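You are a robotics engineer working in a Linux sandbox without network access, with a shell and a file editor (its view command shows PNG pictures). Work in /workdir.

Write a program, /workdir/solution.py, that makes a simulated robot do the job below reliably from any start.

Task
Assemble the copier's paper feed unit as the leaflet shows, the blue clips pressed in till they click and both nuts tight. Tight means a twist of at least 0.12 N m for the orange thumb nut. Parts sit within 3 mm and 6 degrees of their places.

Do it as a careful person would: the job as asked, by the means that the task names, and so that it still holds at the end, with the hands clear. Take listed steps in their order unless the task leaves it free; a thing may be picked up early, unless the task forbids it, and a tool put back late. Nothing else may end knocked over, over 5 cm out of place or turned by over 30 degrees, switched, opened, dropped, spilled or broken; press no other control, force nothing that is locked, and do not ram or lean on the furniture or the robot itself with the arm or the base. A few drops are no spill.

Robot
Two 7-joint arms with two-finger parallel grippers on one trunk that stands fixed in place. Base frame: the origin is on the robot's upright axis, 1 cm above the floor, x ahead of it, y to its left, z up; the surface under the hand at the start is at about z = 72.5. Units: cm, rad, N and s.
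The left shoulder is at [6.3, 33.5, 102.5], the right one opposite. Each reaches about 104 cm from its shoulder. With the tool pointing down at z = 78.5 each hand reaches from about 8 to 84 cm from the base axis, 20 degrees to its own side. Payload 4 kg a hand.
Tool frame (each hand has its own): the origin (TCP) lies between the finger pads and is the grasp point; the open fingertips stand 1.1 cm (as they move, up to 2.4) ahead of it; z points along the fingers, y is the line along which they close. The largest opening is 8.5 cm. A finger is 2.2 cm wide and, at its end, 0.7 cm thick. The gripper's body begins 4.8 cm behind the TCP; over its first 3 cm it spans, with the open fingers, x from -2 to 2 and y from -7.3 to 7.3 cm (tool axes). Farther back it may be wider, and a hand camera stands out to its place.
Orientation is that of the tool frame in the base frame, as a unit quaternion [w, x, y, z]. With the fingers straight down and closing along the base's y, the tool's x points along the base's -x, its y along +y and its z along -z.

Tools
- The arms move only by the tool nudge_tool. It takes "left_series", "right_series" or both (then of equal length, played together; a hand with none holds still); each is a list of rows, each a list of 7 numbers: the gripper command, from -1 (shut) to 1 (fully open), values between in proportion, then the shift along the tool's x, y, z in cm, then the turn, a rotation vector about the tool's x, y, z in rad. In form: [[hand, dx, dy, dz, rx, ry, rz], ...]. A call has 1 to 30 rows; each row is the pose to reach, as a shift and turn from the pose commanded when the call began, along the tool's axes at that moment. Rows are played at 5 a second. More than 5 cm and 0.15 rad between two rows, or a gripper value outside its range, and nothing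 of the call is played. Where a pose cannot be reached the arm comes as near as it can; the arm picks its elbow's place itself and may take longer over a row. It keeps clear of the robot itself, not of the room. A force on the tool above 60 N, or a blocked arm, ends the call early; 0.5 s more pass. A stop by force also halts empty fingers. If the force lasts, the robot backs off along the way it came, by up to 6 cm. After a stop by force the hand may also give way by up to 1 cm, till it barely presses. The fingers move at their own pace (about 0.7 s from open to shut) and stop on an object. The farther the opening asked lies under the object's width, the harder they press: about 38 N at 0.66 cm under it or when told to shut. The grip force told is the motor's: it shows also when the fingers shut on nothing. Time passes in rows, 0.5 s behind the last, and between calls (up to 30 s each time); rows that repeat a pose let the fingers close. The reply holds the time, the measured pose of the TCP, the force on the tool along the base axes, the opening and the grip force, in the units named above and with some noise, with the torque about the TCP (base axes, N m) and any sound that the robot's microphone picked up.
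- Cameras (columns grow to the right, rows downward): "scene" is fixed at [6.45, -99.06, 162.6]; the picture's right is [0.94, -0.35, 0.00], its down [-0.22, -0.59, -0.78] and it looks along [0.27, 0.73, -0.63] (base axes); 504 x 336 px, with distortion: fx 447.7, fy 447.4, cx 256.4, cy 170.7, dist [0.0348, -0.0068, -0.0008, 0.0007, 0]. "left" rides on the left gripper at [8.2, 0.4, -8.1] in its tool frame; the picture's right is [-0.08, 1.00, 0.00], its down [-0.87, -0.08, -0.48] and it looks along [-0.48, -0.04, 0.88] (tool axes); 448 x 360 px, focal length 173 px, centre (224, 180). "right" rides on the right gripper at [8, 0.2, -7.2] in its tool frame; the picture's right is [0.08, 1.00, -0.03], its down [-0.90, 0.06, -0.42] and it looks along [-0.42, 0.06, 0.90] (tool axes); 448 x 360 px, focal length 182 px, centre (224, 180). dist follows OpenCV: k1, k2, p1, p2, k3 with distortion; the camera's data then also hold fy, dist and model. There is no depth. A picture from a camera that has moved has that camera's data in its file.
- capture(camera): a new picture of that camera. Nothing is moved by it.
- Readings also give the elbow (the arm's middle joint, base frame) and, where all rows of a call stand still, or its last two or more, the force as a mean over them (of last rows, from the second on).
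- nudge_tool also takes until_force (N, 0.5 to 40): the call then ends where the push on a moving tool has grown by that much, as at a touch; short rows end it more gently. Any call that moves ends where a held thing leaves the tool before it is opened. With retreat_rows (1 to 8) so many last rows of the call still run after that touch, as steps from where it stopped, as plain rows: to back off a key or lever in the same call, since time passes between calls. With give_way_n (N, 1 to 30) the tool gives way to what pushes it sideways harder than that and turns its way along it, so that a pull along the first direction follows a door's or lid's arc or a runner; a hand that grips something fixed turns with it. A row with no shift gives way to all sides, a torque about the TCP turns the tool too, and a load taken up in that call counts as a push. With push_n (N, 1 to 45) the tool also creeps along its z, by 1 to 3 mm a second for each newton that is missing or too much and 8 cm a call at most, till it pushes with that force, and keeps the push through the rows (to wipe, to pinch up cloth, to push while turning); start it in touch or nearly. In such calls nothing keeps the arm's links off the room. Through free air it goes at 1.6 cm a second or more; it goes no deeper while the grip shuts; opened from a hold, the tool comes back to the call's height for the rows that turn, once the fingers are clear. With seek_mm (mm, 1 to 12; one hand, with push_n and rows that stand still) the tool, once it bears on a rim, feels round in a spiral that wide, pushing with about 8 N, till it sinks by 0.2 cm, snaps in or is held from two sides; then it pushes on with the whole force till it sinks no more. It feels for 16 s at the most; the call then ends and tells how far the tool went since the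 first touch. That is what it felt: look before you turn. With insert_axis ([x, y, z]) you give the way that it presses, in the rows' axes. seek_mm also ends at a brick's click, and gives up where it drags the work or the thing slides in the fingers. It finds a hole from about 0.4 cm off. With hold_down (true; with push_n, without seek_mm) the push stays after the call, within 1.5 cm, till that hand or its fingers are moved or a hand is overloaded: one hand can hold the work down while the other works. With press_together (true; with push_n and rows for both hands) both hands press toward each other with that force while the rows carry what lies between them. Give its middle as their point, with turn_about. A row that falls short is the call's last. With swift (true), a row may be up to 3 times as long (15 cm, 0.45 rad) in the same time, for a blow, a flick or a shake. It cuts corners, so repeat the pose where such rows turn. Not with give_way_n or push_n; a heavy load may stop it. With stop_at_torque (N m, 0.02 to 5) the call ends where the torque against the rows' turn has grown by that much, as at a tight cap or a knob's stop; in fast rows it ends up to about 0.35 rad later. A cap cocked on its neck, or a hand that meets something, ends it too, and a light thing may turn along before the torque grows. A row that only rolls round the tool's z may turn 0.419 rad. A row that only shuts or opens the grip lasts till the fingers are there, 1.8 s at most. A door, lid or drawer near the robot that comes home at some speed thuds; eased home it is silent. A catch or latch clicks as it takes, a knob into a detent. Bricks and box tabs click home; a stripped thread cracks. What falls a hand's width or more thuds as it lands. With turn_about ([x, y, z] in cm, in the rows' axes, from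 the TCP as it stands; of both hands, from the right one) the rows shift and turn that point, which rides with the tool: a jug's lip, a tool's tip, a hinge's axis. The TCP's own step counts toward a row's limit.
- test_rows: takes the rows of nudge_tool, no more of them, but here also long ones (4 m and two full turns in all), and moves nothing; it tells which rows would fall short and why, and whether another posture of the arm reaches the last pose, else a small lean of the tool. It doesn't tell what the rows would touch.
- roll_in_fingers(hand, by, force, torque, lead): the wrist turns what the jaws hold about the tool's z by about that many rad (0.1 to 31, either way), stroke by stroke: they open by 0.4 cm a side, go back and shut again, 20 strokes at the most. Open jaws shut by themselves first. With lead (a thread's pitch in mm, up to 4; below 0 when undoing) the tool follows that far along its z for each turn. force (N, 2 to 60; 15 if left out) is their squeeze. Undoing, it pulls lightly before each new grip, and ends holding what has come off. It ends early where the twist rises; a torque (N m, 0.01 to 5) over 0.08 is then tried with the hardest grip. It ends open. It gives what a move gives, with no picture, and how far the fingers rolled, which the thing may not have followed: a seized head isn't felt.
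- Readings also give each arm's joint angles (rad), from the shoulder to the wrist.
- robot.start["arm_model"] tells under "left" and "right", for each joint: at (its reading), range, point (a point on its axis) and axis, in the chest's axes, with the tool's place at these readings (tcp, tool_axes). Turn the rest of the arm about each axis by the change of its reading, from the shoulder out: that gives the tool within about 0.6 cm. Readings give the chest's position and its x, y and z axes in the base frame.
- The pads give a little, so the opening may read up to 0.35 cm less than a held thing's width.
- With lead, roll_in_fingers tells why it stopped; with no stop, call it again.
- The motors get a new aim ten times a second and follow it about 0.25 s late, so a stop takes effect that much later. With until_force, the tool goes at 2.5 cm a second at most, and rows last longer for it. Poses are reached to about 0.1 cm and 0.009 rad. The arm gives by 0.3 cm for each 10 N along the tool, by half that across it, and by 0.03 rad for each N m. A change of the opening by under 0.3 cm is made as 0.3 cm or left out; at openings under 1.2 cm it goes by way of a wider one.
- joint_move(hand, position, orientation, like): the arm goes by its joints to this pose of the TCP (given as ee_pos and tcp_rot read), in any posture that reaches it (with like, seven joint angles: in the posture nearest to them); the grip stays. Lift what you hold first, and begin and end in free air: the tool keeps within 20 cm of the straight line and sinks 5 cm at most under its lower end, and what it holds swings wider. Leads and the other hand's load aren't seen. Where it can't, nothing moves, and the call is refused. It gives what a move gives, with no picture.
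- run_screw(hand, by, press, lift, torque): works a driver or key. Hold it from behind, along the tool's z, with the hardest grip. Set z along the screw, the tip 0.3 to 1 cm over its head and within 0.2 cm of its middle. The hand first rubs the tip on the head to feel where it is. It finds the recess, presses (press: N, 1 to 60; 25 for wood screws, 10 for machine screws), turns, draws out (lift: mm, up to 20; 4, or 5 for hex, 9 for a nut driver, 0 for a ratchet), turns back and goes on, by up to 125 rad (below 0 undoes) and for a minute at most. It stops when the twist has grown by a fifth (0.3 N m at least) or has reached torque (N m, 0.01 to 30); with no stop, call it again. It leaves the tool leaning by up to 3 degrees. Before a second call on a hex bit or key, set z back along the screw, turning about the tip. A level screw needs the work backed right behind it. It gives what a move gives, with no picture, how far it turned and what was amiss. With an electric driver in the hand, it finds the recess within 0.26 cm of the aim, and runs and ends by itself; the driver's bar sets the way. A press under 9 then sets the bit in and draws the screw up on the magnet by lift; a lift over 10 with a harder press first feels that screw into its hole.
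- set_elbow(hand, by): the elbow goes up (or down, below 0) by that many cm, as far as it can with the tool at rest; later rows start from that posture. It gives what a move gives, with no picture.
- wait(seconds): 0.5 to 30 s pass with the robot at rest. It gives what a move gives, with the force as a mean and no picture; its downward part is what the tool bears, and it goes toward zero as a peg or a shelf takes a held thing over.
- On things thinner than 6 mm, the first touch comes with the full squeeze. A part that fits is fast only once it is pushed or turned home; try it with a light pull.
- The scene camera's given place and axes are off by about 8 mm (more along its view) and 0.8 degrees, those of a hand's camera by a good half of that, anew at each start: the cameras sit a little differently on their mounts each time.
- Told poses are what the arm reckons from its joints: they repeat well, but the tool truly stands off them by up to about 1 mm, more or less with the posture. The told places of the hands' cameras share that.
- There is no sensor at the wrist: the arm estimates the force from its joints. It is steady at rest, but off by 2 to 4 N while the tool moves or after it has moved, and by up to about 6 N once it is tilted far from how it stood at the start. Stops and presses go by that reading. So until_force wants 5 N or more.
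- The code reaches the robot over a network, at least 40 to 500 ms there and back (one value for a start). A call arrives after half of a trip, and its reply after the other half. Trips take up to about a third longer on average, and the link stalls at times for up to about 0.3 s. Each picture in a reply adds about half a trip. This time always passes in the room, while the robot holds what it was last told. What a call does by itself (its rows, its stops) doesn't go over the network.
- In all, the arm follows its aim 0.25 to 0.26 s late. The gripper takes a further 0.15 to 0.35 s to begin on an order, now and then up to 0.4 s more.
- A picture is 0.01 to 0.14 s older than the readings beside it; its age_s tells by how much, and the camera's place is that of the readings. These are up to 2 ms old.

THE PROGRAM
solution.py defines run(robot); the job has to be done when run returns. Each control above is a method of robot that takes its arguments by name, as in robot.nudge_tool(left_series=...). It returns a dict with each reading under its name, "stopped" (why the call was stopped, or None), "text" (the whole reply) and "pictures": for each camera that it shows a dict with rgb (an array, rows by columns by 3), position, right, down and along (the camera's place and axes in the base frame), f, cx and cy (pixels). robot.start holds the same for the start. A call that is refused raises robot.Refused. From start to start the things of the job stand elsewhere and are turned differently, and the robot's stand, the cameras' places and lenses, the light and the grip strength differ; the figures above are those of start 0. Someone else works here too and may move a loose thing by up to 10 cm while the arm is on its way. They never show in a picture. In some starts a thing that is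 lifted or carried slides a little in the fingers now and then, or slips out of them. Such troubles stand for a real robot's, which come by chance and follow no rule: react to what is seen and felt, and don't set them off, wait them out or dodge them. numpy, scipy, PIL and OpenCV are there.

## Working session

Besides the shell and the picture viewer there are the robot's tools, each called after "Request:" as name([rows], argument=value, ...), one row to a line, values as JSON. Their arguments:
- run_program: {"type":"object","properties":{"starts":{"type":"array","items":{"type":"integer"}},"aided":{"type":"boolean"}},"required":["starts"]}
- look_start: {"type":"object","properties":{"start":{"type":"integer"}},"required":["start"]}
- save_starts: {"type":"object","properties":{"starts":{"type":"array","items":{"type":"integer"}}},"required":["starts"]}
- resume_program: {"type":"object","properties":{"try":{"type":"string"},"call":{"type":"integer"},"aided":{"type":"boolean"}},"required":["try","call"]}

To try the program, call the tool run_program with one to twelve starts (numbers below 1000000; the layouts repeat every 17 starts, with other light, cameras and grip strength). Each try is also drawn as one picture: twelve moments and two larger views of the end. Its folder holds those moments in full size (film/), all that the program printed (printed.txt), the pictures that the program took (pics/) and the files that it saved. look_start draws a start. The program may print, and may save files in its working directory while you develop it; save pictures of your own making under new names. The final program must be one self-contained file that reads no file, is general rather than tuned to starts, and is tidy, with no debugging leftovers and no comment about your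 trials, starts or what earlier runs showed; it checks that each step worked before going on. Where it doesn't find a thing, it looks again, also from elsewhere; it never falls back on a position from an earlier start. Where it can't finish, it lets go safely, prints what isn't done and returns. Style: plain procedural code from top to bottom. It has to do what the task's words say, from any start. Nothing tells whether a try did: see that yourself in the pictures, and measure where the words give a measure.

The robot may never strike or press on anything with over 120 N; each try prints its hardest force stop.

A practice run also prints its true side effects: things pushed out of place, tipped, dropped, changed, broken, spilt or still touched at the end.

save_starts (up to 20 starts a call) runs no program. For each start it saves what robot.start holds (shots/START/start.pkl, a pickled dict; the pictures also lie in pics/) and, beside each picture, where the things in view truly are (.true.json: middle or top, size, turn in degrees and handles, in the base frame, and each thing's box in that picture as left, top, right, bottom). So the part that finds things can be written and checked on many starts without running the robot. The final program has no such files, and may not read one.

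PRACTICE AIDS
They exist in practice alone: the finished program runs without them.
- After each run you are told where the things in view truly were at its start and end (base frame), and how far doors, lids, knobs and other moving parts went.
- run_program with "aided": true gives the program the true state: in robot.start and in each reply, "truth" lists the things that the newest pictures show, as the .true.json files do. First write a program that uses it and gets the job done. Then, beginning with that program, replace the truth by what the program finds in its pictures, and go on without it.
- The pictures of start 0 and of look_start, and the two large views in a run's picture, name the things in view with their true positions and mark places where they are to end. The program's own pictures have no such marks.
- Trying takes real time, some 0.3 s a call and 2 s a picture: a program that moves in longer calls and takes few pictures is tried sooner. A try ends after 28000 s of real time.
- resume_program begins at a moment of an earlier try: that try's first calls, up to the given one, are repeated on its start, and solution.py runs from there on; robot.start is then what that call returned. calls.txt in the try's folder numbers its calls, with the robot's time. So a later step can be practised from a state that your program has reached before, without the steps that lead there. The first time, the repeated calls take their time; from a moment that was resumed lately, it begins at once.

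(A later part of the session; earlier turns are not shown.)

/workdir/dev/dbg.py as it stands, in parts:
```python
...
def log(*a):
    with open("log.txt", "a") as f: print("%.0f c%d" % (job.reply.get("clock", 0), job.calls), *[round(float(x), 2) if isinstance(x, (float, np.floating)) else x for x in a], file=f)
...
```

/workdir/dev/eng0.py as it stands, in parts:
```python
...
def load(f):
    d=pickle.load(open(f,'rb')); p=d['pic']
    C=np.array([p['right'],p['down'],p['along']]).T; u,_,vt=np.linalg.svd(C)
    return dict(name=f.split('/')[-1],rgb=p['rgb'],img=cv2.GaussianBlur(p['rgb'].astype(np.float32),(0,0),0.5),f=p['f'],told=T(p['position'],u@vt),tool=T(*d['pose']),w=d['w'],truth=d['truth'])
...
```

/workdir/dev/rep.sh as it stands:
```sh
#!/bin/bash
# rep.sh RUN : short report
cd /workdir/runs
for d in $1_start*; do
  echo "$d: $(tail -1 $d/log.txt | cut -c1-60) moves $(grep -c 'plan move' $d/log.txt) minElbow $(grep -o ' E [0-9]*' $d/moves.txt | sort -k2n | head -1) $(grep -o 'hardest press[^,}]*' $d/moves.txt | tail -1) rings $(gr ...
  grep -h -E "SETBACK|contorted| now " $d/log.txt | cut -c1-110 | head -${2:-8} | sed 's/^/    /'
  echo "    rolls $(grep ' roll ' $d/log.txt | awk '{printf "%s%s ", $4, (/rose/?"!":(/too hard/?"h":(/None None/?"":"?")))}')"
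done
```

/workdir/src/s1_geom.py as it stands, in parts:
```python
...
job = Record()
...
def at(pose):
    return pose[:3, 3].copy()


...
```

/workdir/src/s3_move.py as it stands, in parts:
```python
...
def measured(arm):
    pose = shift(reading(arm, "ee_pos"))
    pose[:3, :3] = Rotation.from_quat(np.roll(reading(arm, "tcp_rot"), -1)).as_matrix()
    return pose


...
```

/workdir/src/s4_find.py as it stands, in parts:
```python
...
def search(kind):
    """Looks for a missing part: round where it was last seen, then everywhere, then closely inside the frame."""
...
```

Request:
run_program(starts=[1,999009,1001,3,6,7], aided=true)

```text
start 1: the program ran to its end; ended at 1170 s after 741 calls; force stops 0; side effects: none; picture: runs/015_start1/film.png
truly, at the start (base frame, cm): pad spring middle [36.5, -17.2, 74.8], turned 130.0 degrees; cork separation pad middle [35.3, -12.2, 75.2], turned -88.0 degrees; white bearing middle [32.6, -19.0, 75.1], turned -55.0 degrees; white bearing middle [56.7, 1.0, 75.1], turned -129.0 degrees; white bearing middle [28.9, -4.4, 75.1], turned 69.0 degrees; white bearing middle [57.2, -13.5, 75.1], turned -85.0 degrees; green pick roller shaft middle [53.8, 17.4, 76.9], turned 92.0 degrees; black transport roller shaft middle [55.6, -33.8, 76.9], turned -88.0 degrees; paper guide middle [47.9, 14.2, 75.6], turned 83.0 degrees; blue bearing clip middle [26.5, -17.5, 74.3], turned -9.0 degrees; blue bearing clip middle [26.2, 21.7, 74.7], turned 164.0 degrees; blue bearing clip middle [33.5, -38.7, 74.9], turned -52.0 degrees; blue bearing clip middle [30.7, -28.9, 74.9], turned 19.0 degrees; orange thumb nut middle [27.1, -11.9, 74.3], turned -64.0 degrees; orange thumb nut middle [50.7, -36.7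, 74.9], turned -13.0 degrees; feed unit leaflet middle [73.3, -5.3, 86.9], turned -89.0 degrees
truly, at the end (base frame, cm): cork separation pad middle [43.5, -8.2, 76.2], turned -88.0 degrees; white bearing middle [43.1, 0.9, 77.3], turned 92.0 degrees; green pick roller shaft middle [43.5, -8.6, 77.8], turned -88.0 degrees; black transport roller shaft middle [48.0, -8.4, 77.8], turned -88.0 degrees; paper guide middle [45.8, -8.1, 79.9], turned 92.0 degrees; blue bearing clip middle [43.8, -17.3, 79.2], turned 92.0 degrees; blue bearing clip middle [48.4, -17.1, 79.2], turned 92.0 degrees; blue bearing clip middle [43.1, 0.9, 79.2], turned -88.0 degrees; blue bearing clip middle [47.7, 1.0, 79.2], turned -88.0 degrees; orange thumb nut middle [46.0, -14.6, 80.4], turned -78.0 degrees; orange thumb nut middle [47.0, -4.4, 80.6], turned 131.0 degrees
Not fitted: 1 x nut (the nut did not come tight).

start 999009: the program ran to its end; ended at 1740 s after 891 calls; force stops 0; side effects: none; picture: runs/015_start999009/film.png
truly, at the start (base frame, cm): pad spring middle [43.9, -1.6, 75.2], turned 122.0 degrees; cork separation pad middle [40.9, -7.2, 75.7], turned -85.0 degrees; white bearing middle [34.5, 0.1, 75.5], turned 95.0 degrees; white bearing middle [32.8, 26.7, 75.5], turned 139.0 degrees; white bearing middle [35.4, -3.9, 75.5], turned 146.0 degrees; white bearing middle [35.3, -10.4, 75.5], turned -15.0 degrees; green pick roller shaft middle [57.8, 22.8, 77.3], turned 95.0 degrees; black transport roller shaft middle [61.9, -27.5, 77.3], turned -85.0 degrees; paper guide middle [50.9, 20.5, 76.0], turned -85.0 degrees; blue bearing clip middle [64.8, -10.8, 75.3], turned 121.0 degrees; blue bearing clip middle [41.8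, 10.9, 75.3], turned 12.0 degrees; blue bearing clip middle [57.8, 3.1, 75.3], turned 159.0 degrees; blue bearing clip middle [62.3, 2.6, 75.3], turned -157.0 degrees; orange thumb nut middle [49.5, -22.9, 75.3], turned -50.0 degrees; orange thumb nut middle [59.6, -14.8, 75.3], turned 81.0 degrees; feed unit frame middle [50.9, -2.6, 77.8], turned -85.0 degrees
truly, at the end (base frame, cm): white bearing middle [48.2, 6.1, 77.7], turned 94.0 degrees; green pick roller shaft middle [48.9, -3.2, 78.2], turned -86.0 degrees; black transport roller shaft middle [53.3, -2.9, 78.2], turned -86.0 degrees; paper guide middle [51.1, -2.7, 80.3], turned -86.0 degrees; blue bearing clip middle [48.2, 6.1, 79.6], turned -86.0 degrees; blue bearing clip middle [49.5, -11.7, 79.6], turned 94.0 degrees; blue bearing clip middle [54.0, -11.4, 79.6], turned -87.0 degrees; orange thumb nut middle [50.6, 3.7, 80.8], turned -46.0 degrees; orange thumb nut middle [51.6, -9.0, 80.8], turned 73.0 degrees
The feed unit is assembled.

start 1001: the program ran to its end; ended at 1471 s after 700 calls; force stops 0; side effects: none; picture: runs/015_start1001/film.png
truly, at the start (base frame, cm): pad spring middle [38.9, -5.7, 75.1], turned -167.0 degrees; cork separation pad middle [34.5, 1.4, 75.6], turned -83.0 degrees; white bearing middle [28.0, 26.9, 75.4], turned 116.0 degrees; white bearing middle [28.6, 21.1, 75.4], turned -66.0 degrees; white bearing middle [60.2, -9.9, 75.4], turned -89.0 degrees; white bearing middle [27.4, 11.0, 75.4], turned 106.0 degrees; green pick roller shaft middle [50.9, 33.1, 77.2], turned 97.0 degrees; black transport roller shaft middle [56.9, -18.8, 77.2], turned -83.0 degrees; paper guide middle [45.2, 29.8, 76.0], turned -91.0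 degrees; blue bearing clip middle [23.1, 17.2, 74.6], turned 168.0 degrees; blue bearing clip middle [52.7, 18.7, 75.2], turned -178.0 degrees; blue bearing clip middle [55.1, 3.0, 75.2], turned -37.0 degrees; blue bearing clip middle [31.1, -24.5, 75.2], turned 73.0 degrees; orange thumb nut middle [30.6, -3.9, 75.2], turned -168.0 degrees; orange thumb nut middle [46.1, -10.9, 75.2], turned 38.0 degrees; feed unit frame middle [44.7, 6.6, 77.8], turned -83.0 degrees
truly, at the end (base frame, cm): cork separation pad middle [42.4, 6.3, 76.5], turned -84.0 degrees; white bearing middle [41.4, 15.6, 77.7], turned -84.0 degrees; white bearing middle [48.1, -2.4, 77.7], turned -84.0 degrees; white bearing middle [43.5, -2.9, 77.7], turned 96.0 degrees; green pick roller shaft middle [42.5, 6.0, 78.2], turned -84.0 degrees; black transport roller shaft middle [47.1, 6.4, 78.2], turned -84.0 degrees; paper guide middle [44.8, 6.6, 80.3], turned -84.0 degrees; blue bearing clip middle [41.4, 15.5, 79.6], turned -84.0 degrees; blue bearing clip middle [48.1, -2.4, 79.6], turned 97.0 degrees; blue bearing clip middle [46.0, 16.0, 79.6], turned -84.0 degrees; blue bearing clip middle [43.4, -2.9, 79.6], turned 96.0 degrees; orange thumb nut middle [44.0, 13.2, 80.9], turned 102.0 degrees; orange thumb nut middle [45.5, 0.0, 80.9], turned -59.0 degrees
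The feed unit is assembled.

start 3: the program ran to its end; ended at 1475 s after 657 calls; force stops 0; side effects: none; picture: runs/015_start3/film.png
truly, at the start (base frame, cm): pad spring middle [49.1, -12.6, 75.4], turned 28.0 degrees; cork separation pad middle [48.9, -6.8, 75.8], turned -92.0 degrees; white bearing middle [41.0, 22.2, 75.1], turned 0.0 degrees; white bearing middle [45.4, 26.1, 75.7], turned -43.0 degrees; white bearing middle [61.6, -39.3, 75.7], turned 108.0 degrees; white bearing middle [72.8, -15.9, 75.6], turned 39.0 degrees; green pick roller shaft middle [69.7, 22.2, 77.5], turned -92.0 degrees; black transport roller shaft middle [68.1, -30.0, 77.5], turned -92.0 degrees; paper guide middle [62.4, 20.6, 76.2], turned -92.0 degrees; blue bearing clip middle [42.0, -16.3, 75.4], turned -94.0 degrees; blue bearing clip middle [47.3, 11.1, 75.4], turned -66.0 degrees; blue bearing clip middle [45.1, -0.9, 75.4], turned -127.0 degrees; blue bearing clip middle [40.0, -25.6, 74.9], turned 178.0 degrees; orange thumb nut middle [72.3, -5.0, 75.5], turned -132.0 degrees; orange thumb nut middle [51.6, -26.0, 75.5], turned -49.0 degrees; feed unit frame middle [59.7, -3.2, 78.0], turned -92.0 degrees
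truly, at the end (base frame, cm): white bearing middle [57.7, 6.3, 78.0], turned 88.0 degrees; white bearing middle [62.4, 6.2, 78.0], turned -92.0 degrees; white bearing middle [57.1, -12.2, 78.0], turned 88.0 degrees; white bearing middle [61.8, -12.3, 78.0], turned 88.0 degrees; green pick roller shaft middle [57.3, -3.3, 78.5], turned -92.0 degrees; black transport roller shaft middle [62.1, -3.5, 78.5], turned -92.0 degrees; paper guide middle [59.7, -3.1, 80.6], turned -92.0 degrees; blue bearing clip middle [57.7, 6.3, 79.9], turned -92.0 degrees; blue bearing clip middle [57.1, -12.2, 79.9], turned -92.0 degrees; blue bearing clip middle [61.7, -12.4, 79.9], turned -92.0 degrees; blue bearing clip middle [62.4, 6.2, 79.9], turned -92.0 degrees; orange thumb nut middle [59.9, 3.6, 81.2], turned -107.0 degrees
The feed unit is assembled.

start 6: the program ran to its end; ended at 1347 s after 731 calls; force stops 0; side effects: none; picture: runs/015_start6/film.png
truly, at the start (base frame, cm): pad spring middle [43.9, -6.6, 75.1], turned 97.0 degrees; cork separation pad middle [44.5, -15.1, 75.6], turned -96.0 degrees; white bearing middle [35.5, -10.7, 74.8], turned 73.0 degrees; white bearing middle [76.1, 13.6, 74.8], turned 169.0 degrees; white bearing middle [37.0, -34.0, 75.4], turned -94.0 degrees; white bearing middle [43.4, -25.6, 75.4], turned 69.0 degrees; green pick roller shaft middle [68.0, 12.6, 77.3], turned 84.0 degrees; black transport roller shaft middle [62.2, -40.3, 77.3], turned -96.0 degrees; paper guide middle [60.7, 10.1, 76.0], turned 99.0 degrees; blue bearing clip middle [68.6, -4.6, 75.2], turned 96.0 degrees; blue bearing clip middle [72.4, 4.6, 75.2], turned -169.0 degrees; blue bearing clip middle [68.6, -17.8,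 75.2], turned 128.0 degrees; blue bearing clip middle [41.4, -12.8, 75.2], turned 21.0 degrees; orange thumb nut middle [37.7, -29.3, 75.2], turned 37.0 degrees; orange thumb nut middle [67.1, -23.5, 75.2], turned -159.0 degrees; feed unit frame middle [55.8, -12.4, 77.8], turned -96.0 degrees
truly, at the end (base frame, cm): cork separation pad middle [53.5, -12.2, 76.6], turned -96.0 degrees; white bearing middle [54.4, -2.8, 77.8], turned 85.0 degrees; white bearing middle [57.3, -22.0, 77.8], turned -95.0 degrees; white bearing middle [52.6, -21.6, 77.8], turned 85.0 degrees; green pick roller shaft middle [53.5, -12.7, 78.3], turned -96.0 degrees; black transport roller shaft middle [58.2, -13.1, 78.3], turned -95.0 degrees; paper guide middle [55.9, -12.4, 80.4], turned 84.0 degrees; blue bearing clip middle [57.3, -22.0, 79.7], turned -96.0 degrees; blue bearing clip middle [52.6, -21.6, 79.7], turned -95.0 degrees; blue bearing clip middle [59.2, -3.3, 79.7], turned 85.0 degrees; blue bearing clip middle [54.4, -2.8, 79.7], turned 85.0 degrees; orange thumb nut middle [55.2, -19.1, 81.0], turned 171.0 degrees; orange thumb nut middle [56.5, -5.7, 81.0], turned -45.0 degrees
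The feed unit is assembled.

start 7: the program ran to its end; ended at 1641 s after 897 calls; force stops 0; side effects: none; picture: runs/015_start7/film.png
truly, at the start (base frame, cm): pad spring middle [37.2, -6.5, 75.1], turned 131.0 degrees; cork separation pad middle [38.1, -0.7, 75.6], turned -95.0 degrees; white bearing middle [31.8, 27.2, 74.9], turned -149.0 degrees; white bearing middle [30.4, 16.8, 74.9], turned 6.0 degrees; white bearing middle [33.0, -16.8, 75.4], turned -120.0 degrees; white bearing middle [47.0, -31.8, 75.4], turned -43.0 degrees; green pick roller shaft middle [59.4, 25.8, 77.2], turned -95.0 degrees; black transport roller shaft middle [55.2, -23.8, 77.2], turned -95.0 degrees; paper guide middle [52.4, 24.7, 76.0], turned -95.0 degrees; blue bearing clip middle [67.9, 29.1, 74.7], turned -6.0 degrees; blue bearing clip middle [56.7, 3.7, 75.2], turned -35.0 degrees; blue bearing clip middle [47.8, 17.9, 75.2], turned -57.0 degrees; blue bearing clip middle [33.0, 12.7, 75.2], turned -170.0 degrees; orange thumb nut middle [55.6, -0.1, 75.3], turned 37.0 degrees; orange thumb nut middle [58.0, -12.0, 75.3], turned 112.0 degrees; feed unit frame middle [48.6, 2.2, 77.7], turned -95.0 degrees
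truly, at the end (base frame, cm): cork separation pad middle [46.5, 2.3, 76.5], turned -95.0 degrees; white bearing middle [51.6, 10.7, 77.6], turned -95.0 degrees; white bearing middle [47.2, 11.1, 77.6], turned 85.0 degrees; white bearing middle [45.7, -6.5, 77.6], turned -95.0 degrees; green pick roller shaft middle [46.5, 1.9, 78.1], turned -95.0 degrees; black transport roller shaft middle [50.8, 1.5, 78.1], turned -95.0 degrees; paper guide middle [48.7, 2.0, 80.2], turned -95.0 degrees; blue bearing clip middle [50.1, -6.9, 79.5], turned 85.0 degrees; blue bearing clip middle [51.6, 10.7, 79.5], turned -95.0 degrees; blue bearing clip middle [45.7, -6.5, 79.5], turned 85.0 degrees; blue bearing clip middle [47.2, 11.1, 79.5], turned -95.0 degrees; orange thumb nut middle [49.2, 8.4, 80.7], turned -61.0 degrees; orange thumb nut middle [48.1, -4.2, 80.7], turned 2.0 degrees
The feed unit is assembled.
```

```bash
cd /workdir; dev/rep.sh 015; tail -32 runs/015_start1/log.txt | cut -c1-230
```

```text
015_start1: 1170 c741 END ['nut'] moves 6 minElbow  E 112  rings 26 slid 2
    7 c5 contorted right [ 2.149 -0.374  2.395  1.679  0.269  1.194  0.18 ]
    14 c6 now [-0.405  0.312 -0.003  1.655  0.003  1.178  0.405] [ 44.51 -49.31  99.44] None
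    284 c235 SETBACK the bearing is not where it was
    376 c312 SETBACK the black shaft slipped
    407 c340 SETBACK the black shaft slipped
    1164 c738 SETBACK the nut did not come tight
    rolls 15.36 27.93 38.01! 38.05! 1.92? 2.64? 2.64? 2.64? 2.64? 2.64? 2.64? 2.64? 2.64? 2.64? 
015_start1001: 1471 c700 END [] moves 7 minElbow  E 102  rings 14 slid 2
    8 c5 contorted left [ 2.112 -0.38   2.342  1.688  0.288  1.192  0.157]
    16 c6 now [-0.408  0.309 -0.007  1.656  0.002  1.178  0.403] [44.46 49.25 99.48] None
    407 c271 SETBACK the green shaft slipped
    908 c581 SETBACK the guide is not where it was
    938 c607 SETBACK the fingers missed the guide
    rolls 14.49 30.19 39.08! 39.1! 14.84 30.54 39.08! 39.1! 
015_start3: 1475 c657 END [] moves 8 minElbow  E 105  rings 12 slid 0
    559 c347 SETBACK the clip has moved
    573 c355 SETBACK the clip is not where it was
    rolls 14.14 29.84 36.81! 36.84! 14.31 30.02 37.23! 37.25! 
015_start6: 1347 c731 END [] moves 9 minElbow  E 109  rings 8 slid 0
    396 c335 SETBACK no hand can take the green shaft
    493 c410 SETBACK the clip has moved
    544 c445 SETBACK the fingers missed the clip
    rolls 14.66 27.23 39.79 41.45! 41.47! 14.31 26.88 41.38! 41.4! 
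015_start7: 1641 c897 END [] moves 9 minElbow  E 102  rings 74 slid 0
    210 c165 SETBACK the pad did not go in
    292 c215 SETBACK the pad did not go in
    627 c446 SETBACK no hand can take the clip
    634 c453 SETBACK no hand can take the clip
    727 c521 SETBACK no hand can take the clip
    935 c665 SETBACK the clip did not go in
    1008 c712 SETBACK the clip did not go in
    rolls 14.31 30.02 39.13! 39.15! 14.49 30.19 38.96! 38.97! 
015_start999009: 1740 c891 END [] moves 7 minElbow  E 109  rings 76 slid 0
    8 c5 contorted left [ 1.963 -0.468  2.073  1.691  0.429  1.239  0.009]
    15 c6 now [-0.394  0.302  0.003  1.669  0.002  1.168  0.4  ] [44.42 49.06 99.44] None
    373 c267 SETBACK the bearing did not go in
    446 c314 SETBACK the bearing did not go in
    518 c361 SETBACK the bearing did not go in
    662 c447 SETBACK the green shaft did not go in
    755 c500 SETBACK the green shaft did not go in
    rolls 14.66 30.37 38.01! 38.03! 14.14 29.84 37.94! 37.98! 
857 c669 frame [-0.022 -0.1   -0.073  0.001 -0.     0.001] [0.724]
860 c671 lowered [0.118 0.087 0.846]
862 c672 ring 0.06 [0.128 0.107 0.856] [ 0.7 -1.3  5.2]
865 c673 ring 0.1 [0.118 0.077 0.856] [1.  0.4 4.7]
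867 c674 ring 0.14 [0.038 0.047 0.576] [-2.1 -1.3 -0.5]
870 c676 lowered [0.028 0.037 0.446]
933 c678 roll 15.36 [-0.082  0.017  0.366] None None [('paper ', [0.0, 0.0, 5.7], 92, 0), ('orange', [6.5, -0.0, 6.5], 148, 0)]
993 c681 roll 27.93 [-0.122  0.037  0.156] None None [('paper ', [0.0, 0.0, 5.7], 92, 0), ('orange', [6.5, -0.0, 6.4], 149, 0)]
1058 c684 roll 38.01 [-0.032  0.007  0.056] the twist at the wrist rose to the torque asked for None [('paper ', [0.0, 0.0, 5.7], 92, 0), ('orange', [6.5, -0.0, 6.2], -76, 0)]
1070 c687 roll 38.05 [-0.002  0.007  0.166] the twist at the wrist rose to the torque asked for None [('paper ', [0.0, 0.0, 5.7], 92, 0), ('orange', [6.5, 0.1, 6.2], -78, 0)]
1073 c689 == nut cpu 72
1076 c695 inspect nut 165 ([28.79, 4.02, 0.53], 0, 0, 2.9, 0.86, 'T[0.1, 0.0, 0.2] t0')
1076 c696 plan fit right [-0.    -0.     2.247] [ 0.    0.   -0.   -0.98] [-0.    -0.     0.    -1.688]
1079 c698 hover 166 [0.015 0.107 0.   ] 0.8 1.1
1084 c701 grip 1.91 1.89 46.3
1088 c704 hold 167 ([-0.02, 0.0, -0.02], 0.0, 2.0, 0.58) ([-0.0, -0.0, -0.07], 0.01, 2.3, 0.79)  T[0.1, -0.0, 0.2] t0
1088 c704 frame [-0.144 -0.094 -0.005 -0.     0.     0.009] [0.857]
1090 c706 hold 168 ([-0.01, -0.0, -0.01], 0.0, 2.6, 0.66) ([-0.0, 0.0, -0.04], 0.0, 2.7, 0.78)  T[0.1, -0.0, 0.2] t0
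1090 c706 frame [-0.11  -0.055 -0.074  0.     0.     0.   ] [0.73]
1093 c708 lowered [0.025 0.046 0.644]
1113 c710 roll 1.92 [ 0.025 -0.104  1.484] the grip shut on nothing None [('paper ', [-0.1, 0.1, 5.7], 92, 0), ('orange', [-6.1, 1.1, 6.5], -106, 33)]
1131 c713 roll 2.64 [-0.075 -0.344  1.294] the grip shut on nothing None [('paper ', [-0.1, 0.1, 5.7], 92, 0), ('orange', [-5.0, 0.7, 6.4], 139, 90)]
1135 c716 roll 2.64 [-0.045  0.006  0.624] the jaws are shut, and hold nothing None [('paper ', [0.0, 0.1, 5.7], 92, 0), ('orange', [-4.0, 1.3, 6.4], 145, 90)]
1139 c719 roll 2.64 [-0.035  0.076  0.514] the jaws are shut, and hold nothing None [('paper ', [0.0, 0.1, 5.7], 92, 0), ('orange', [-3.7, 1.3, 6.4], 137, 90)]
1143 c722 roll 2.64 [ 0.015 -0.014  0.494] the jaws are shut, and hold nothing None [('paper ', [0.0, 0.1, 5.7], 92, 0), ('orange', [-3.6, 1.3, 6.4], 133, 90)]
1147 c725 roll 2.64 [-0.035 -0.034  0.444] the jaws are shut, and hold nothing None [('paper ', [0.0, 0.1, 5.7], 92, 0), ('orange', [-3.6, 1.4, 6.4], 131, 90)]
1151 c728 roll 2.64 [0.005 0.006 0.454] the jaws are shut, and hold nothing None [('paper ', [0.0, 0.1, 5.7], 92, 0), ('orange', [-3.6, 1.4, 6.4], 131, 90)]
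1154 c731 roll 2.64 [0.005 0.006 0.454] the jaws are shut, and hold nothing None [('paper ', [0.0, 0.1, 5.7], 92, 0), ('orange', [-3.6, 1.4, 6.4], 131, 90)]
1158 c734 roll 2.64 [0.005 0.006 0.454] the jaws are shut, and hold nothing None [('paper ', [0.0, 0.1, 5.7], 92, 0), ('orange', [-3.6, 1.4, 6.4], 131, 90)]
1162 c737 roll 2.64 [0.005 0.006 0.454] the jaws are shut, and hold nothing None [('paper ', [0.0, 0.1, 5.7], 92, 0), ('orange', [-3.6, 1.4, 6.4], 131, 90)]
1164 c738 SETBACK the nut did not come tight
1170 c741 END ['nut']
```

```bash
cd /workdir/runs && awk '$1>=170 && $1<=330' 015_start7/log.txt | grep -v " ring 0.\(06\|14\|23\|1 \)" | cut -c1-200 | head -60
```

```text
170 c145 lowered [ 0.325 -0.031  0.284]
180 c149 ring 0.18 [ 0.375 -0.151  0.304] [-0.5  1.1  5.5]
186 c151 ring 0.28 [ 0.465 -0.201  0.294] [-1.4 -1.5  4.1]
188 c154 hold 46 ([-0.0, 0.0, -0.01], -0.0, 4.0, 0.74) ([-0.0, 0.0, -0.02], -0.01, 3.8, 0.75)  T[0.0, -0.0, 0.2] t0
188 c154 frame [-0.014 -0.046  0.039  0.001  0.    -0.   ] [0.941]
189 c156 hold 47 ([0.01, -0.0, 0.0], -0.0, 2.8, 0.54) ([-0.0, -0.0, 0.0], -0.02, 2.6, 0.59)  T[-0.0, -0.0, 0.2] t0
189 c156 frame [ 0.007 -0.035  0.046  0.001  0.     0.001] [0.954]
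192 c158 lowered [ 0.317 -0.053  0.315]
203 c162 ring 0.18 [ 0.377 -0.183  0.285] [-2.5 -0.4  5.6]
208 c164 ring 0.28 [ 0.417 -0.243  0.315] [-1.4 -0.3  5.5]
210 c165 SETBACK the pad did not go in
212 c168 hold 48 ([0.0, 0.0, -0.0], -0.0, 2.7, 0.73) ([-0.0, 0.0, -0.01], -0.02, 2.4, 0.76)  T[0.0, -0.1, 0.1] t0
215 c170 lowered [ 0.262 -0.098  0.307]
217 c171 lowered [ 0.262 -0.108  0.307]
221 c174 == pad cpu 36
231 c181 inspect pad 50 ([3.84, -10.03, 0.93], 0, 0, 7.8, 0.59, 'T[0.1, 0.0, 0.1] t0')
236 c183 plan fit left [0.    0.    2.026] [-0.    -0.     0.     0.825] [ 0.    -0.     0.     0.995]
240 c185 hover 51 [ 0.067 -0.006 -0.   ] 0.62 1.42
246 c188 grip 1.64 1.67 58.4
248 c191 hold 52 ([0.0, 0.0, -0.0], -0.0, 4.1, 0.62) ([-0.0, 0.01, 0.01], -0.02, 3.9, 0.62)  T[0.0, -0.0, 0.1] t0
248 c191 frame [ 0.003 -0.055  0.036  0.002 -0.     0.001] [0.961]
250 c193 hold 53 ([0.0, 0.0, -0.0], -0.0, 3.3, 0.55) ([-0.0, 0.0, 0.0], -0.02, 2.9, 0.58)  T[0.0, -0.1, 0.1] t0
250 c193 frame [ 0.033 -0.062  0.035  0.002 -0.    -0.001] [0.959]
252 c195 lowered [ 0.253 -0.012  0.335]
263 c199 ring 0.18 [ 0.273 -0.022  0.325] [-1.7  1.5  7.7]
268 c201 ring 0.28 [ 0.423 -0.062  0.325] [-3.2  0.7  6.4]
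271 c204 hold 54 ([0.0, 0.0, 0.0], -0.0, 3.5, 0.63) ([-0.0, 0.0, 0.02], -0.02, 3.4, 0.66)  T[0.0, -0.0, 0.1] t0
271 c204 frame [ 0.031 -0.062  0.003  0.001  0.     0.   ] [0.912]
272 c206 hold 55 ([0.0, -0.0, 0.0], -0.0, 2.4, 0.54) ([-0.0, -0.0, 0.01], -0.02, 2.4, 0.57)  T[-0.0, -0.0, 0.1] t0
272 c206 frame [ 0.053 -0.056  0.04   0.002 -0.     0.   ] [0.896]
275 c208 lowered [ 0.251 -0.03   0.337]
285 c212 ring 0.18 [ 0.311 -0.08   0.347] [-0.7  0.3  4.5]
290 c214 ring 0.28 [ 0.451 -0.17   0.317] [-1.6 -0.5  4.6]
292 c215 SETBACK the pad did not go in
295 c218 hold 56 ([0.01, 0.0, 0.01], -0.0, 2.6, 0.73) ([-0.0, 0.0, 0.02], -0.01, 2.7, 0.75)  T[-0.0, -0.0, 0.1] t0
298 c220 lowered [ 0.27  -0.081  0.304]
299 c221 lowered [ 0.26  -0.071  0.304]
304 c224 == pad cpu 38
312 c231 inspect pad 58 ([3.9, -9.75, 0.96], 0, 0, 7.5, 0.56, 'T[0.0, -0.0, 0.1] t0')
317 c233 plan fit left [0.    0.    2.026] [-0.    -0.     0.     0.821] [ 0.    -0.     0.     0.995]
322 c235 hover 59 [ 0.057 -0.021 -0.   ] 0.61 1.35
327 c238 grip 1.68 1.67 53.7
330 c241 hold 60 ([0.0, 0.01, -0.0], -0.0, 4.0, 0.6) ([-0.0, 0.01, 0.02], -0.03, 4.0, 0.62)  T[-0.0, -0.0, 0.1] t0
330 c241 frame [ 0.049 -0.042  0.032  0.002 -0.     0.   ] [0.937]
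```

```bash
cd /workdir/runs && awk '$1>=130 && $1<=147 || $1>=166 && $1<=172' 015_start7/moves.txt | cut -c1-210; awk '$1>=140 && $1<=171 || $1>=330 && $1<=365' 015_start7/log.txt | cut -c1-180
```

```text
130 147.7 r nudge 2  [ -1.01 -14.91   6.84] F [0.7, -0.9, 0.9] w 8.53 0.2 q [1.2, 0.7, 0.5, 1.8, -0.4, 0.8, -0.6] E 135 
132 152.3 r nudge 13  [52.25  0.23 24.91] F [-0.3, -0.7, 2.1] w 8.53 0.1 q [0.1, 0.4, 0.7, 1.7, -0.2, 1.2, 0.7] E 142 
134 156.7 l nudge 14  [  3.62 -10.07   7.84] F [1.0, 0.5, 1.7] w 8.53 0.1 q [0.6, 0.7, -0.3, 1.7, 0.3, 0.8, 0.6] E 136 
136 159.7 l nudge 3  [  3.74 -10.     5.32] F [0.8, -0.4, 1.2] w 2.69 0.1 q [0.6, 0.7, -0.3, 1.8, 0.3, 0.7, 0.6] E 134 
137 161.5 l nudge 6 {'until_force': 8} [ 3.74 -9.94  2.84] F [0.0, 1.0, 0.5] w 2.73 0.1 q [0.6, 0.8, -0.3, 1.8, 0.3, 0.7, 0.6] E 133 
138 163.1 l nudge 2  [  3.78 -10.06   2.84] F [-2.3, 0.5, 1.6] w 1.64 51.1 q [0.6, 0.8, -0.3, 1.8, 0.3, 0.7, 0.6] E 133 
139 164.3 l nudge 2  [ 3.72 -9.93  4.38] F [0.1, 0.5, 0.9] w 1.64 51.3 q [0.6, 0.7, -0.3, 1.8, 0.3, 0.7, 0.6] E 134 
140 165.7 l nudge 4  [ 0.08 -1.93  5.78] F [0.4, 1.3, 0.7] w 1.64 51.3 q [0.4, 0.8, -0.3, 1.6, 0.3, 0.8, 0.7] E 133 
142 167.1 l nudge 2  [ 0.08 -1.96  4.74] F [0.8, 0.1, 1.7] w 1.64 51.6 q [0.5, 0.8, -0.3, 1.6, 0.3, 0.8, 0.7] E 132 
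144 168.1 l nudge 1  [ 0.07 -1.92  4.51] F [1.6, 0.2, 0.7] w 1.64 50.7 q [0.5, 0.8, -0.3, 1.6, 0.3, 0.8, 0.7] E 132 
145 169.8 l nudge 8 {'until_force': 6} [ 0.14 -1.88  4.21] F [-0.5, 1.5, 2.2] w 1.64 51.3 q [0.5, 0.8, -0.3, 1.6, 0.3, 0.8, 0.7] E 132 {'stopped': 'touch'}
146 172.4 l nudge 10  [ 0.15 -1.88  4.21] F [-1.5, 2.3, 5.7] w 1.64 51.8 q [0.5, 0.8, -0.3, 1.6, 0.3, 0.8, 0.7] E 132 
147 175.0 l nudge 10  [ 0.15 -1.87  4.21] F [-1.4, 2.2, 5.6] w 1.64 51.3 q [0.5, 0.8, -0.3, 1.6, 0.3, 0.8, 0.7] E 132 
166 211.0 l nudge 4  [ 0.18 -2.    8.94] F [0.3, 0.4, 0.7] w 1.64 51.0 q [0.4, 0.7, -0.4, 1.6, 0.3, 0.9, 0.8] E 134 
167 212.4 l nudge 4  [ 3.88 -9.93  4.26] F [0.6, 0.0, 1.7] w 1.64 51.1 q [0.6, 0.7, -0.3, 1.8, 0.3, 0.7, 0.6] E 134 
169 213.6 l nudge 2  [ 3.83 -9.95  3.36] F [0.3, 0.1, 1.8] w 1.64 51.3 q [0.6, 0.8, -0.3, 1.8, 0.3, 0.7, 0.6] E 133 
170 215.4 l nudge 7 {'until_force': 6} [ 3.84 -9.94  3.14] F [0.1, 1.1, 2.3] w 1.64 51.1 q [0.6, 0.8, -0.3, 1.8, 0.3, 0.7, 0.5] E 133 {'stopped': 'touch'}
171 216.8 l nudge 5 {'until_force': 6} [ 3.85 -9.94  3.14] F [0.3, 1.1, 1.8] w 1.64 51.5 q [0.6, 0.8, -0.3, 1.8, 0.3, 0.7, 0.5] E 133 {'stopped': 'touch'}
172 218.0 l nudge 2  [ 3.85 -9.94  3.14] F [0.5, 1.1, 1.5] w 2.21 0.1 q [0.6, 0.8, -0.3, 1.8, 0.3, 0.7, 0.5] E 133 
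140 c122 lowered [0.053 0.041 0.095]
143 c125 sits spring 40 [ 0.022  0.007 -0.01 ] 1.33 0.38 T[0.1, 0.1, 0.1] t0
143 c125 == pad cpu 35
148 c131 inspect pad 42 ([3.66, -10.29, 0.91], 0, 0, 7.8, 0.57, 'T[0.1, -0.1, 0.2] t0')
152 c133 plan fit left [-0.     0.     2.026] [-0.     0.     0.     0.832] [-0.     0.     0.     0.995]
157 c135 hover 43 [ 0.065 -0.027 -0.   ] 0.63 1.36
163 c138 grip 1.64 1.67 51.1
166 c141 hold 44 ([-0.0, 0.01, -0.01], -0.0, 3.6, 0.72) ([-0.0, 0.01, -0.02], -0.02, 3.4, 0.74)  T[0.0, -0.1, 0.2] t0
166 c141 frame [ 0.013 -0.028  0.026  0.001 -0.    -0.001] [0.956]
167 c143 hold 45 ([0.01, 0.0, 0.0], -0.0, 2.5, 0.5) ([0.0, 0.0, 0.01], -0.03, 2.5, 0.58)  T[0.0, -0.1, 0.1] t0
167 c143 frame [ 0.009 -0.042  0.042  0.002  0.    -0.   ] [0.953]
170 c145 lowered [ 0.325 -0.031  0.284]
330 c241 hold 60 ([0.0, 0.01, -0.0], -0.0, 4.0, 0.6) ([-0.0, 0.01, 0.02], -0.03, 4.0, 0.62)  T[-0.0, -0.0, 0.1] t0
330 c241 frame [ 0.049 -0.042  0.032  0.002 -0.     0.   ] [0.937]
331 c243 hold 61 ([0.01, 0.0, 0.0], -0.0, 2.9, 0.49) ([0.0, 0.0, 0.02], -0.03, 2.8, 0.56)  T[0.0, -0.0, 0.1] t0
331 c243 frame [ 0.045 -0.069  0.045  0.002  0.     0.   ] [0.964]
334 c245 lowered [ 0.219 -0.051  0.35 ]
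337 c246 ring 0.06 [ 0.229 -0.061  0.35 ] [-0.5 -0.1  6.3]
339 c247 ring 0.1 [ 0.259 -0.091  0.35 ] [-0.6  0.1  5.8]
342 c248 ring 0.14 [ 0.259 -0.091  0.35 ] [-1.9  1.6  6.8]
345 c249 ring 0.18 [ 0.229 -0.171  0.34 ] [-1.4  1.6  5. ]
347 c250 ring 0.23 [0.079 0.019 0.23 ] [-5.2  5.1  6.6]
350 c252 lowered [0.049 0.019 0.14 ]
353 c255 sits pad 62 [ 0.01  -0.027  0.009] 9.9 0.63 T[0.1, -0.0, -0.0] t0
353 c255 == bearing cpu 39
358 c261 inspect bearing 64 ([-13.11, -19.3, 0.29], 0, 0, 5.6, 0.78, 'T[-0.1, -0.1, 0.1] t0')
358 c262 plan fit left [-0.     0.     2.077] [ 0.    -0.     0.     0.857] [-0.    -0.     0.    -0.416]
361 c264 hover 65 [-0.043 -0.008 -0.   ] 0.84 0.98
```

```bash
cd /workdir/dev && cat > t_off.py <<'E'
from lib import *
for d in sys.argv[1:]:
    last={'left':0,'right':0}; out=[]; E=[]
    for f in sorted(glob.glob('../runs/'+d+'/v*.pkl')):
        D=pickle.load(open(f,'rb')); arm=Record(**D['arm']); job.reply=D['reply']; e=at(measured(arm))-at(arm.pose); E.append(norm(e))
        big=norm(e)>.17
        if big!=last[arm.name]: out.append('%s%d t%d %s'%(arm.name[0],int(f[-7:-4]),D['reply']['clock'],e.round(2).tolist() if big else 'ok'))
        last[arm.name]=big
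    print(d,np.percentile(E,[50,75,90,100]).round(2),' | '.join(out)[:600])
E
python t_off.py 015_start{7,999009,1,3,6,1001}
```

```text
015_start7 [0.07 0.2  0.25 0.39] r33 t84 [0.13, 0.11, 0.04] | r34 t87 ok | l43 t156 [0.22, 0.02, -0.09] | r49 t229 [0.1, -0.1, 0.15] | r50 t230 ok | r57 t311 [0.07, -0.13, 0.12] | l59 t321 ok | l60 t330 [0.2, -0.05, -0.07] | l62 t352 ok | l63 t356 [0.15, -0.14, -0.01] | l64 t357 ok | l65 t361 [0.18, -0.12, 0.02] | l66 t371 ok | r76 t442 ok | r77 t444 [0.17, 0.05, -0.03] | r79 t455 ok | l99 t595 [-0.04, -0.03, 0.17] | l100 t597 ok | l135 t822 [0.2, 0.08, -0.02] | l163 t1046 ok | r183 t1170 [-0.1, 0.17, -0.13] | r184 t1172 ok
015_start999009 [0.07 0.2  0.26 0.39] l11 t44 [0.16, 0.04, 0.2] | l21 t71 ok | l23 t75 [0.04, 0.01, 0.19] | l24 t77 ok | l47 t194 [0.16, -0.12, 0.2] | l50 t210 ok | l65 t313 [0.3, 0.02, 0.08] | l66 t315 ok | l67 t317 [0.23, -0.03, -0.03] | l80 t449 ok | l81 t459 [0.2, 0.02, -0.02] | r91 t543 [-0.18, -0.08, 0.02] | l96 t585 ok | l97 t590 [0.18, 0.15, -0.01] | l110 t762 ok | r117 t811 ok | l140 t980 [0.05, -0.15, 0.14] | l141 t982 ok | l158 t1127 [0.09, 0.13, 0.11] | l159 t1130 ok | r162 t1161 [-0.01, 0.24, -0.09] | r163 t1164 ok | r168 t1210 [0.11, -0.2, -0.03] | r169 t1225 ok | l173 t1251 [0.13, 0.01, -0.12] | l174 t1261 ok
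015_start1 [0.05 0.08 0.12 0.23] r4 t26 [0.17, 0.02, 0.01] | r7 t31 ok | r8 t35 [0.2, 0.02, 0.01] | r9 t36 ok | r10 t40 [0.17, -0.07, 0.04] | r28 t91 ok | r88 t385 [-0.01, -0.15, -0.1] | r89 t387 ok | r136 t721 [-0.08, 0.19, -0.11] | r138 t728 ok | l149 t812 [-0.02, 0.08, 0.16] | l150 t814 ok
015_start3 [0.06 0.09 0.17 0.32] r4 t11 [0.08, -0.13, 0.08] | r5 t15 ok | r57 t307 [0.16, 0.22, 0.03] | r59 t313 ok | l69 t388 [-0.09, -0.27, -0.13] | l74 t420 ok | r106 t664 [0.05, -0.0, 0.2] | r107 t666 ok | r118 t759 [-0.22, 0.08, -0.12] | r119 t775 ok | r120 t777 [-0.18, 0.05, -0.01] | l121 t808 [-0.01, 0.04, 0.2] | l122 t812 ok | l123 t815 [-0.11, 0.1, 0.15] | r125 t827 ok | l128 t853 ok | r131 t878 [-0.11, 0.04, 0.15] | r132 t895 ok | r133 t898 [-0.14, 0.17, 0.05] | r140 t963 ok
015_start6 [0.06 0.09 0.18 0.35] l56 t218 [-0.22, -0.09, -0.05] | l57 t220 ok | r61 t245 [0.14, 0.12, -0.16] | r62 t256 ok | l67 t283 [-0.19, -0.12, -0.27] | l72 t297 ok | l73 t301 [0.15, 0.0, -0.1] | l74 t303 ok | r87 t352 [-0.19, -0.07, 0.02] | r88 t354 ok | l98 t417 [0.08, -0.11, 0.27] | l100 t426 ok | r118 t531 [0.22, -0.06, 0.0] | r121 t547 ok | r126 t570 [0.1, 0.09, 0.13] | r128 t578 ok | r149 t728 [-0.16, -0.05, 0.05] | r150 t742 ok | l156 t786 [0.12, 0.09, 0.12] | l157 t788 ok | r158 t795 [-0.18, 0.12, 0.03] | r159 t809 ok | l161 t823 [0.11, 0.06, 0.15] | l162 t825 ok | l163 t829 [0.12, -0.01, 0.17] | l164 t838 ok
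015_start1001 [0.06 0.1  0.2  0.33] l11 t48 [0.16, -0.1, -0.1] | l17 t67 ok | l18 t72 [0.18, -0.02, -0.08] | l20 t76 ok | r30 t112 [-0.12, 0.09, 0.08] | r31 t115 ok | r34 t122 [0.08, 0.03, -0.16] | r35 t125 ok | r84 t464 [-0.18, -0.03, 0.07] | r86 t471 ok | l90 t501 [-0.08, 0.07, -0.15] | l91 t503 ok | r92 t512 [-0.06, 0.2, -0.11] | r93 t524 ok | l103 t606 [-0.14, -0.06, -0.09] | l104 t608 ok | r129 t830 [-0.19, 0.17, -0.05] | r137 t888 ok | r155 t986 [0.05, -0.01, 0.17] | r156 t995 ok | l164 t1232 [0.07, -0.22, -0.02] | l165 t1245 ok
```

```bash
cd /workdir/dev && cat > t_z.py <<'E'
import re,glob,sys,pickle,collections,numpy as np
H={('nut',0):.74,('bearing',0):.9,('clip',0):.96,('spring',0):.6,('pad',0):1.1,('guide',0):1.08,('green shaft',0):0,('black shaft',0):0}
R=collections.defaultdict(list)
for d in sorted(sum([glob.glob('../runs/%s_start*'%r) for r in sys.argv[1:]],[])):
    s=pickle.load(open(d+'/v030.pkl','rb'))['frame'][1]
    for l in open(d+'/log.txt'):
        m=re.search(r'inspect ([a-z ]+) \d+ \(\[(.*?)\], (\d), (\d+)',l)
        if m and (m[1],int(m[3])) in H:
            p=eval(m[2]); R[m[1]].append(round(p[2]-H[m[1],int(m[3])]*s,2))
for k,v in R.items(): print(k,' '.join('%g'%x for x in sorted(v)))
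E
python t_z.py 014 015; cd ../runs; for d in 01[345]_start*; do awk '/== nut/{n=1} n&&/lowered|ring/{gsub(/[\[\]]/," "); printf "%s%.2f ", ($3=="ring"?"r":""), ($3=="ring"?$7:$6)} n&&/== nut/{printf "| "} END{print ""}' $d/log.txt; done
```

```text
spring -0.15 -0.12 -0.07 -0.06 -0.02 0.02 0.02 0.02 0.03 0.07 0.12 0.2
pad -0.23 -0.18 -0.14 -0.14 -0.12 -0.11 -0.09 -0.08 -0.07 -0.06 -0.04 -0 0.01 0.02
bearing -0.68 -0.63 -0.6 -0.56 -0.55 -0.47 -0.38 -0.22 -0.17 -0.17 -0.16 -0.1 -0.08 -0.07 -0.07 -0.07 -0.07 -0.07 -0.07 -0.05 -0.05 -0.05 -0.05 -0.05 -0.04 -0.04 -0.03 -0.03 -0.02 -0.02 -0.02 -0.02 -0.01 -0.01 -0.01 -0.01 -0.01 -0.01 -0.01 -0 -0 -0 0 0.01 0.01 0.01 0.01 0.01 0.02 0.02 0.04 0.04 0.05 0.06 0.1
green shaft 1.5 2.54 2.56 2.6 2.61 2.63 2.64 2.65 2.67 2.7 2.71 2.72 2.72 2.72 2.72 2.74 2.77
black shaft 1.63 2.13 2.53 2.55 2.59 2.63 2.65 2.69 2.69 2.69 2.71 2.75 2.75 2.77 3.73
clip -0.33 -0.26 -0.19 -0.12 -0.12 -0.09 -0.08 -0.08 -0.08 -0.07 -0.06 -0.06 -0.05 -0.05 -0.05 -0.05 -0.04 -0.03 -0.03 -0.02 -0.02 -0.01 -0.01 -0.01 -0.01 0 0.01 0.01 0.02 0.03 0.03 0.03 0.03 0.04 0.04 0.04 0.05 0.05 0.05 0.05 0.05 0.05 0.06 0.06 0.06 0.07 0.07 0.08 0.08 0.09 0.09 0.11 0.12 0.13 0.13 0.13 0.17 0.18 0.18 0.39 0.41 0.5 0.53 0.6 0.99
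guide -0.52 -0.21 -0.2 0.14 0.35 0.37 0.37 0.37 0.38 0.4 0.4 0.43 0.46
nut -0.61 -0.19 -0.18 -0.18 -0.1 -0.07 -0.06 -0.03 -0.02 -0.02 -0.01 0.02 0.03 0.03 0.04 0.04 0.07 0.07 0.08 0.09 0.11 0.11 0.11 0.12

| 0.37 | 0.39 0.00 
| 0.60 | 0.78 r0.58 0.45 0.00 
| 0.53 | 0.48 0.00 
| 0.37 | 0.35 0.00 
| 0.40 | 0.36 0.00 
| 0.48 | 0.42 

| 0.89 r0.63 0.43 | 0.01 | 0.30 
| 0.41 | 0.42 
| 0.36 | 0.66 r0.54 0.24 
| 0.41 | 0.41 
| 0.85 r0.86 r0.86 r0.58 0.45 | 0.64 
| 0.50 | 0.77 r0.56 0.43 
| -0.04 | 0.34 | 0.40 
| 0.72 r0.55 0.36 | 0.49 
| 0.52 | 0.32 
| 0.45 | 0.84 r0.67 0.48 
```

```bash
cd /workdir/runs && grep -h -B2 -A3 "no hand" 015_start6/log.txt 015_start7/log.txt | grep -v "==" | cut -c1-190; awk '$1>=318 && $1<=350' 015_start6/moves.txt | cut -c1-170 | head -14; for k in spring pad bearing "green" "black" clip guide; do echo -n "$k: "; for d in 01[45]_start*; do awk -v k=$k '$3=="=="{n=($4==k)} /plan move/{f=0} /plan fit/{f=1} n&&f&&/lowered/{gsub(/[\[\]]/," "); printf "%.2f\n", $6}' $d/log.txt; done | sort -n | tr '\n' ' ' | sed 's/0\././g'; echo; done
```

```text
396 c335 inspect green shaft 94 ([-25.7, 9.34, 2.56], 0, 107, 9.8, 0.52, 'T[0.0, -0.2, 0.2] t9')
396 c335 SETBACK no hand can take the green shaft
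400 c341 inspect green shaft 96 ([-25.76, 9.35, 2.72], 0, 0, 9.8, 0.53, 'T[0.0, -0.2, 0.1] t9')
400 c342 plan fit left [-0.395 -0.     1.617] [ 0.     0.    -0.    -1.784] [ 0.    -0.     0.     0.912]
--
627 c446 inspect clip 104 ([11.08, -10.11, 0.34], 2, 150, 3.0, 0.48, 'T[0.2, 0.1, 0.3] t96')
627 c446 SETBACK no hand can take the clip
634 c453 inspect clip 106 ([11.1, -10.1, 0.4], 2, 151, 3.0, 0.49, 'T[0.2, 0.1, 0.3] t96')
634 c453 SETBACK no hand can take the clip
646 c461 inspect clip 108 ([-9.17, -16.41, 0.63], 1, 96, 4.0, 0.84, 'T[-0.0, 0.0, 0.0] t96')
646 c462 plan move clip left 2.79 [-0.222  0.     2.043] [-0.    -0.     0.    -0.835] [37.283 11.961 77.204  0.    -0.     0.     1.489]
--
727 c521 inspect clip 121 ([11.08, -10.11, 0.35], 2, 151, 3.1, 0.48, 'T[0.2, 0.1, 0.3] t96')
727 c521 SETBACK no hand can take the clip
734 c528 inspect clip 123 ([11.09, -10.05, 0.48], 2, 151, 3.0, 0.5, 'T[0.1, 0.1, 0.2] t96')
734 c529 plan move clip right 2.79 [0.744 0.    2.637] [-0.328  0.062  0.     1.36 ] [ 48.545 -14.935  77.926  -0.606  -0.35    0.      1.316]
319 368.8 r nudge 1  [-9.43  2.3   7.88] F [1.9, 0.8, -0.4] w 1.48 77.1 q [0.6, 0.9, 0.2, 1.2, -0.2, 1.1, -0.5] E 128 
320 370.7 r nudge 20 {'until_force': 6} [-9.4   2.33  7.57] F [1.7, 0.5, -0.1] w 1.48 76.3 q [0.6, 0.9, 0.2, 1.2, -0.2, 1.1, -0.5] E 128 {'stopped': 'touch'}
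321 373.2 r nudge 10  [-9.42  2.33  7.57] F [1.2, 0.5, 2.6] w 1.48 76.9 q [0.6, 0.9, 0.2, 1.2, -0.2, 1.1, -0.5] E 128 
322 375.8 r nudge 10  [-9.41  2.41  7.6 ] F [0.8, -0.2, 2.7] w 1.48 76.8 q [0.6, 0.9, 0.2, 1.2, -0.2, 1.1, -0.5] E 128 
323 378.4 r nudge 10  [-9.35  2.35  7.38] F [1.0, 1.3, 0.7] w 1.48 76.9 q [0.6, 0.9, 0.2, 1.2, -0.2, 1.1, -0.5] E 128 
324 379.1 r nudge 1  [-9.38  2.3   7.41] F [2.2, 0.8, 0.6] w 1.48 76.3 q [0.6, 0.9, 0.2, 1.2, -0.2, 1.1, -0.5] E 128 
325 383.1 r nudge 17 {'until_force': 6} [-9.38  2.37  5.19] F [2.3, 1.7, 4.5] w 1.48 77.0 q [0.6, 0.9, 0.2, 1.2, -0.2, 1.0, -0.5] E 127 
326 384.7 r nudge 2  [-9.38  2.37  5.19] F [3.2, 2.6, -0.5] w 2.08 0.4 q [0.6, 0.9, 0.2, 1.2, -0.2, 1.0, -0.5] E 127 
327 386.3 r nudge 5  [-9.35  2.3   9.88] F [0.2, 2.0, -0.4] w 2.08 0.0 q [0.6, 0.9, 0.2, 1.1, -0.2, 1.1, -0.5] E 129 
329 390.2 r nudge 12  [38.74 -7.78 24.83] F [0.8, 1.2, -1.2] w 2.08 0.0 q [-0.2, 0.3, 0.3, 1.7, -0.1, 1.2, 0.5] E 143 
331 394.1 l nudge 12  [-20.34   8.09  13.01] F [-1.0, -2.1, 0.4] w 8.53 0.0 q [0.4, 1.0, -0.0, 0.8, 0.0, 1.3, -0.4] E 126 
334 396.2 l nudge 3  [-30.4    6.98  12.85] F [-0.8, -0.2, 0.9] w 8.53 0.1 q [0.2, 0.9, -0.0, 1.0, 0.0, 1.2, -0.3] E 129 
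337 399.1 l nudge 3  [-20.33   8.22  12.89] F [0.0, -1.3, 0.6] w 8.53 0.1 q [0.4, 1.0, -0.0, 0.8, 0.0, 1.3, -0.4] E 126 
340 400.4 l nudge 3  [-30.53   7.06  12.89] F [0.4, -1.7, 1.7] w 8.53 0.0 q [0.2, 0.9, -0.0, 1.0, 0.0, 1.2, -0.2] E 129 
spring: -.16 -.16 -.05 -.03 -.03 .00 .02 .03 .04 .04 .10 .17 
pad: -.24 -.14 -.13 -.12 -.12 -.10 -.10 -.06 -.05 -.04 -.04 .14 .28 .30 .30 .31 .31 .32 .34 .34 .35 
bearing: -.19 -.12 -.09 -.09 -.05 -.05 -.04 -.04 -.03 -.03 -.03 -.03 -.03 -.03 -.03 -.03 -.03 -.02 -.01 -.01 -.00 -.00 -.00 .00 .00 .00 .00 .01 .01 .01 .01 .02 .02 .03 .03 .03 .04 .04 .04 .04 .04 .04 .04 .05 .06 .07 .07 .08 .10 .11 .11 .14 1.32 1.96 2.02 2.19 2.20 2.20 2.23 2.24 2.25 2.26 2.27 2.28 2.28 2.29 2.29 2.29 2.29 2.29 2.29 2.30 2.30 2.31 2.31 2.32 2.32 2.32 2.33 2.33 2.33 2.33 2.34 2.34 2.35 2.35 2.35 2.36 2.36 2.38 
green: -.10 -.03 -.03 -.02 -.01 -.00 .00 .01 .02 .03 .03 .04 .04 .21 .26 .28 .29 .34 .54 .55 .67 .69 .71 .71 .73 .79 .80 .80 .87 .88 .91 
black: -.11 -.07 -.05 -.04 -.03 .01 .01 .03 .04 .04 .06 .07 .37 .55 .66 .73 .75 
clip: -.08 -.05 -.05 -.04 -.03 -.03 -.02 -.02 -.01 .01 .02 .02 .02 .02 .05 .06 .07 .07 .07 .10 .11 .11 .12 .13 .13 .14 .14 .14 .15 .15 .15 .17 .17 .17 .17 .17 .18 .19 .20 .20 .20 .20 .21 .22 .23 .23 .23 .25 .25 .26 .26 .26 .26 .26 .26 .26 .27 .27 .27 .27 .28 .28 .28 .31 .32 .32 .33 .33 .34 .35 .42 .45 .48 .49 .49 .50 .53 .54 .55 .55 .56 .56 .56 .56 .56 .58 .60 .61 .62 .62 .63 .64 .65 .66 .67 .67 .67 .69 
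guide: -.14 -.06 -.06 -.04 -.03 -.03 -.03 -.00 .01 .03 .11 
```

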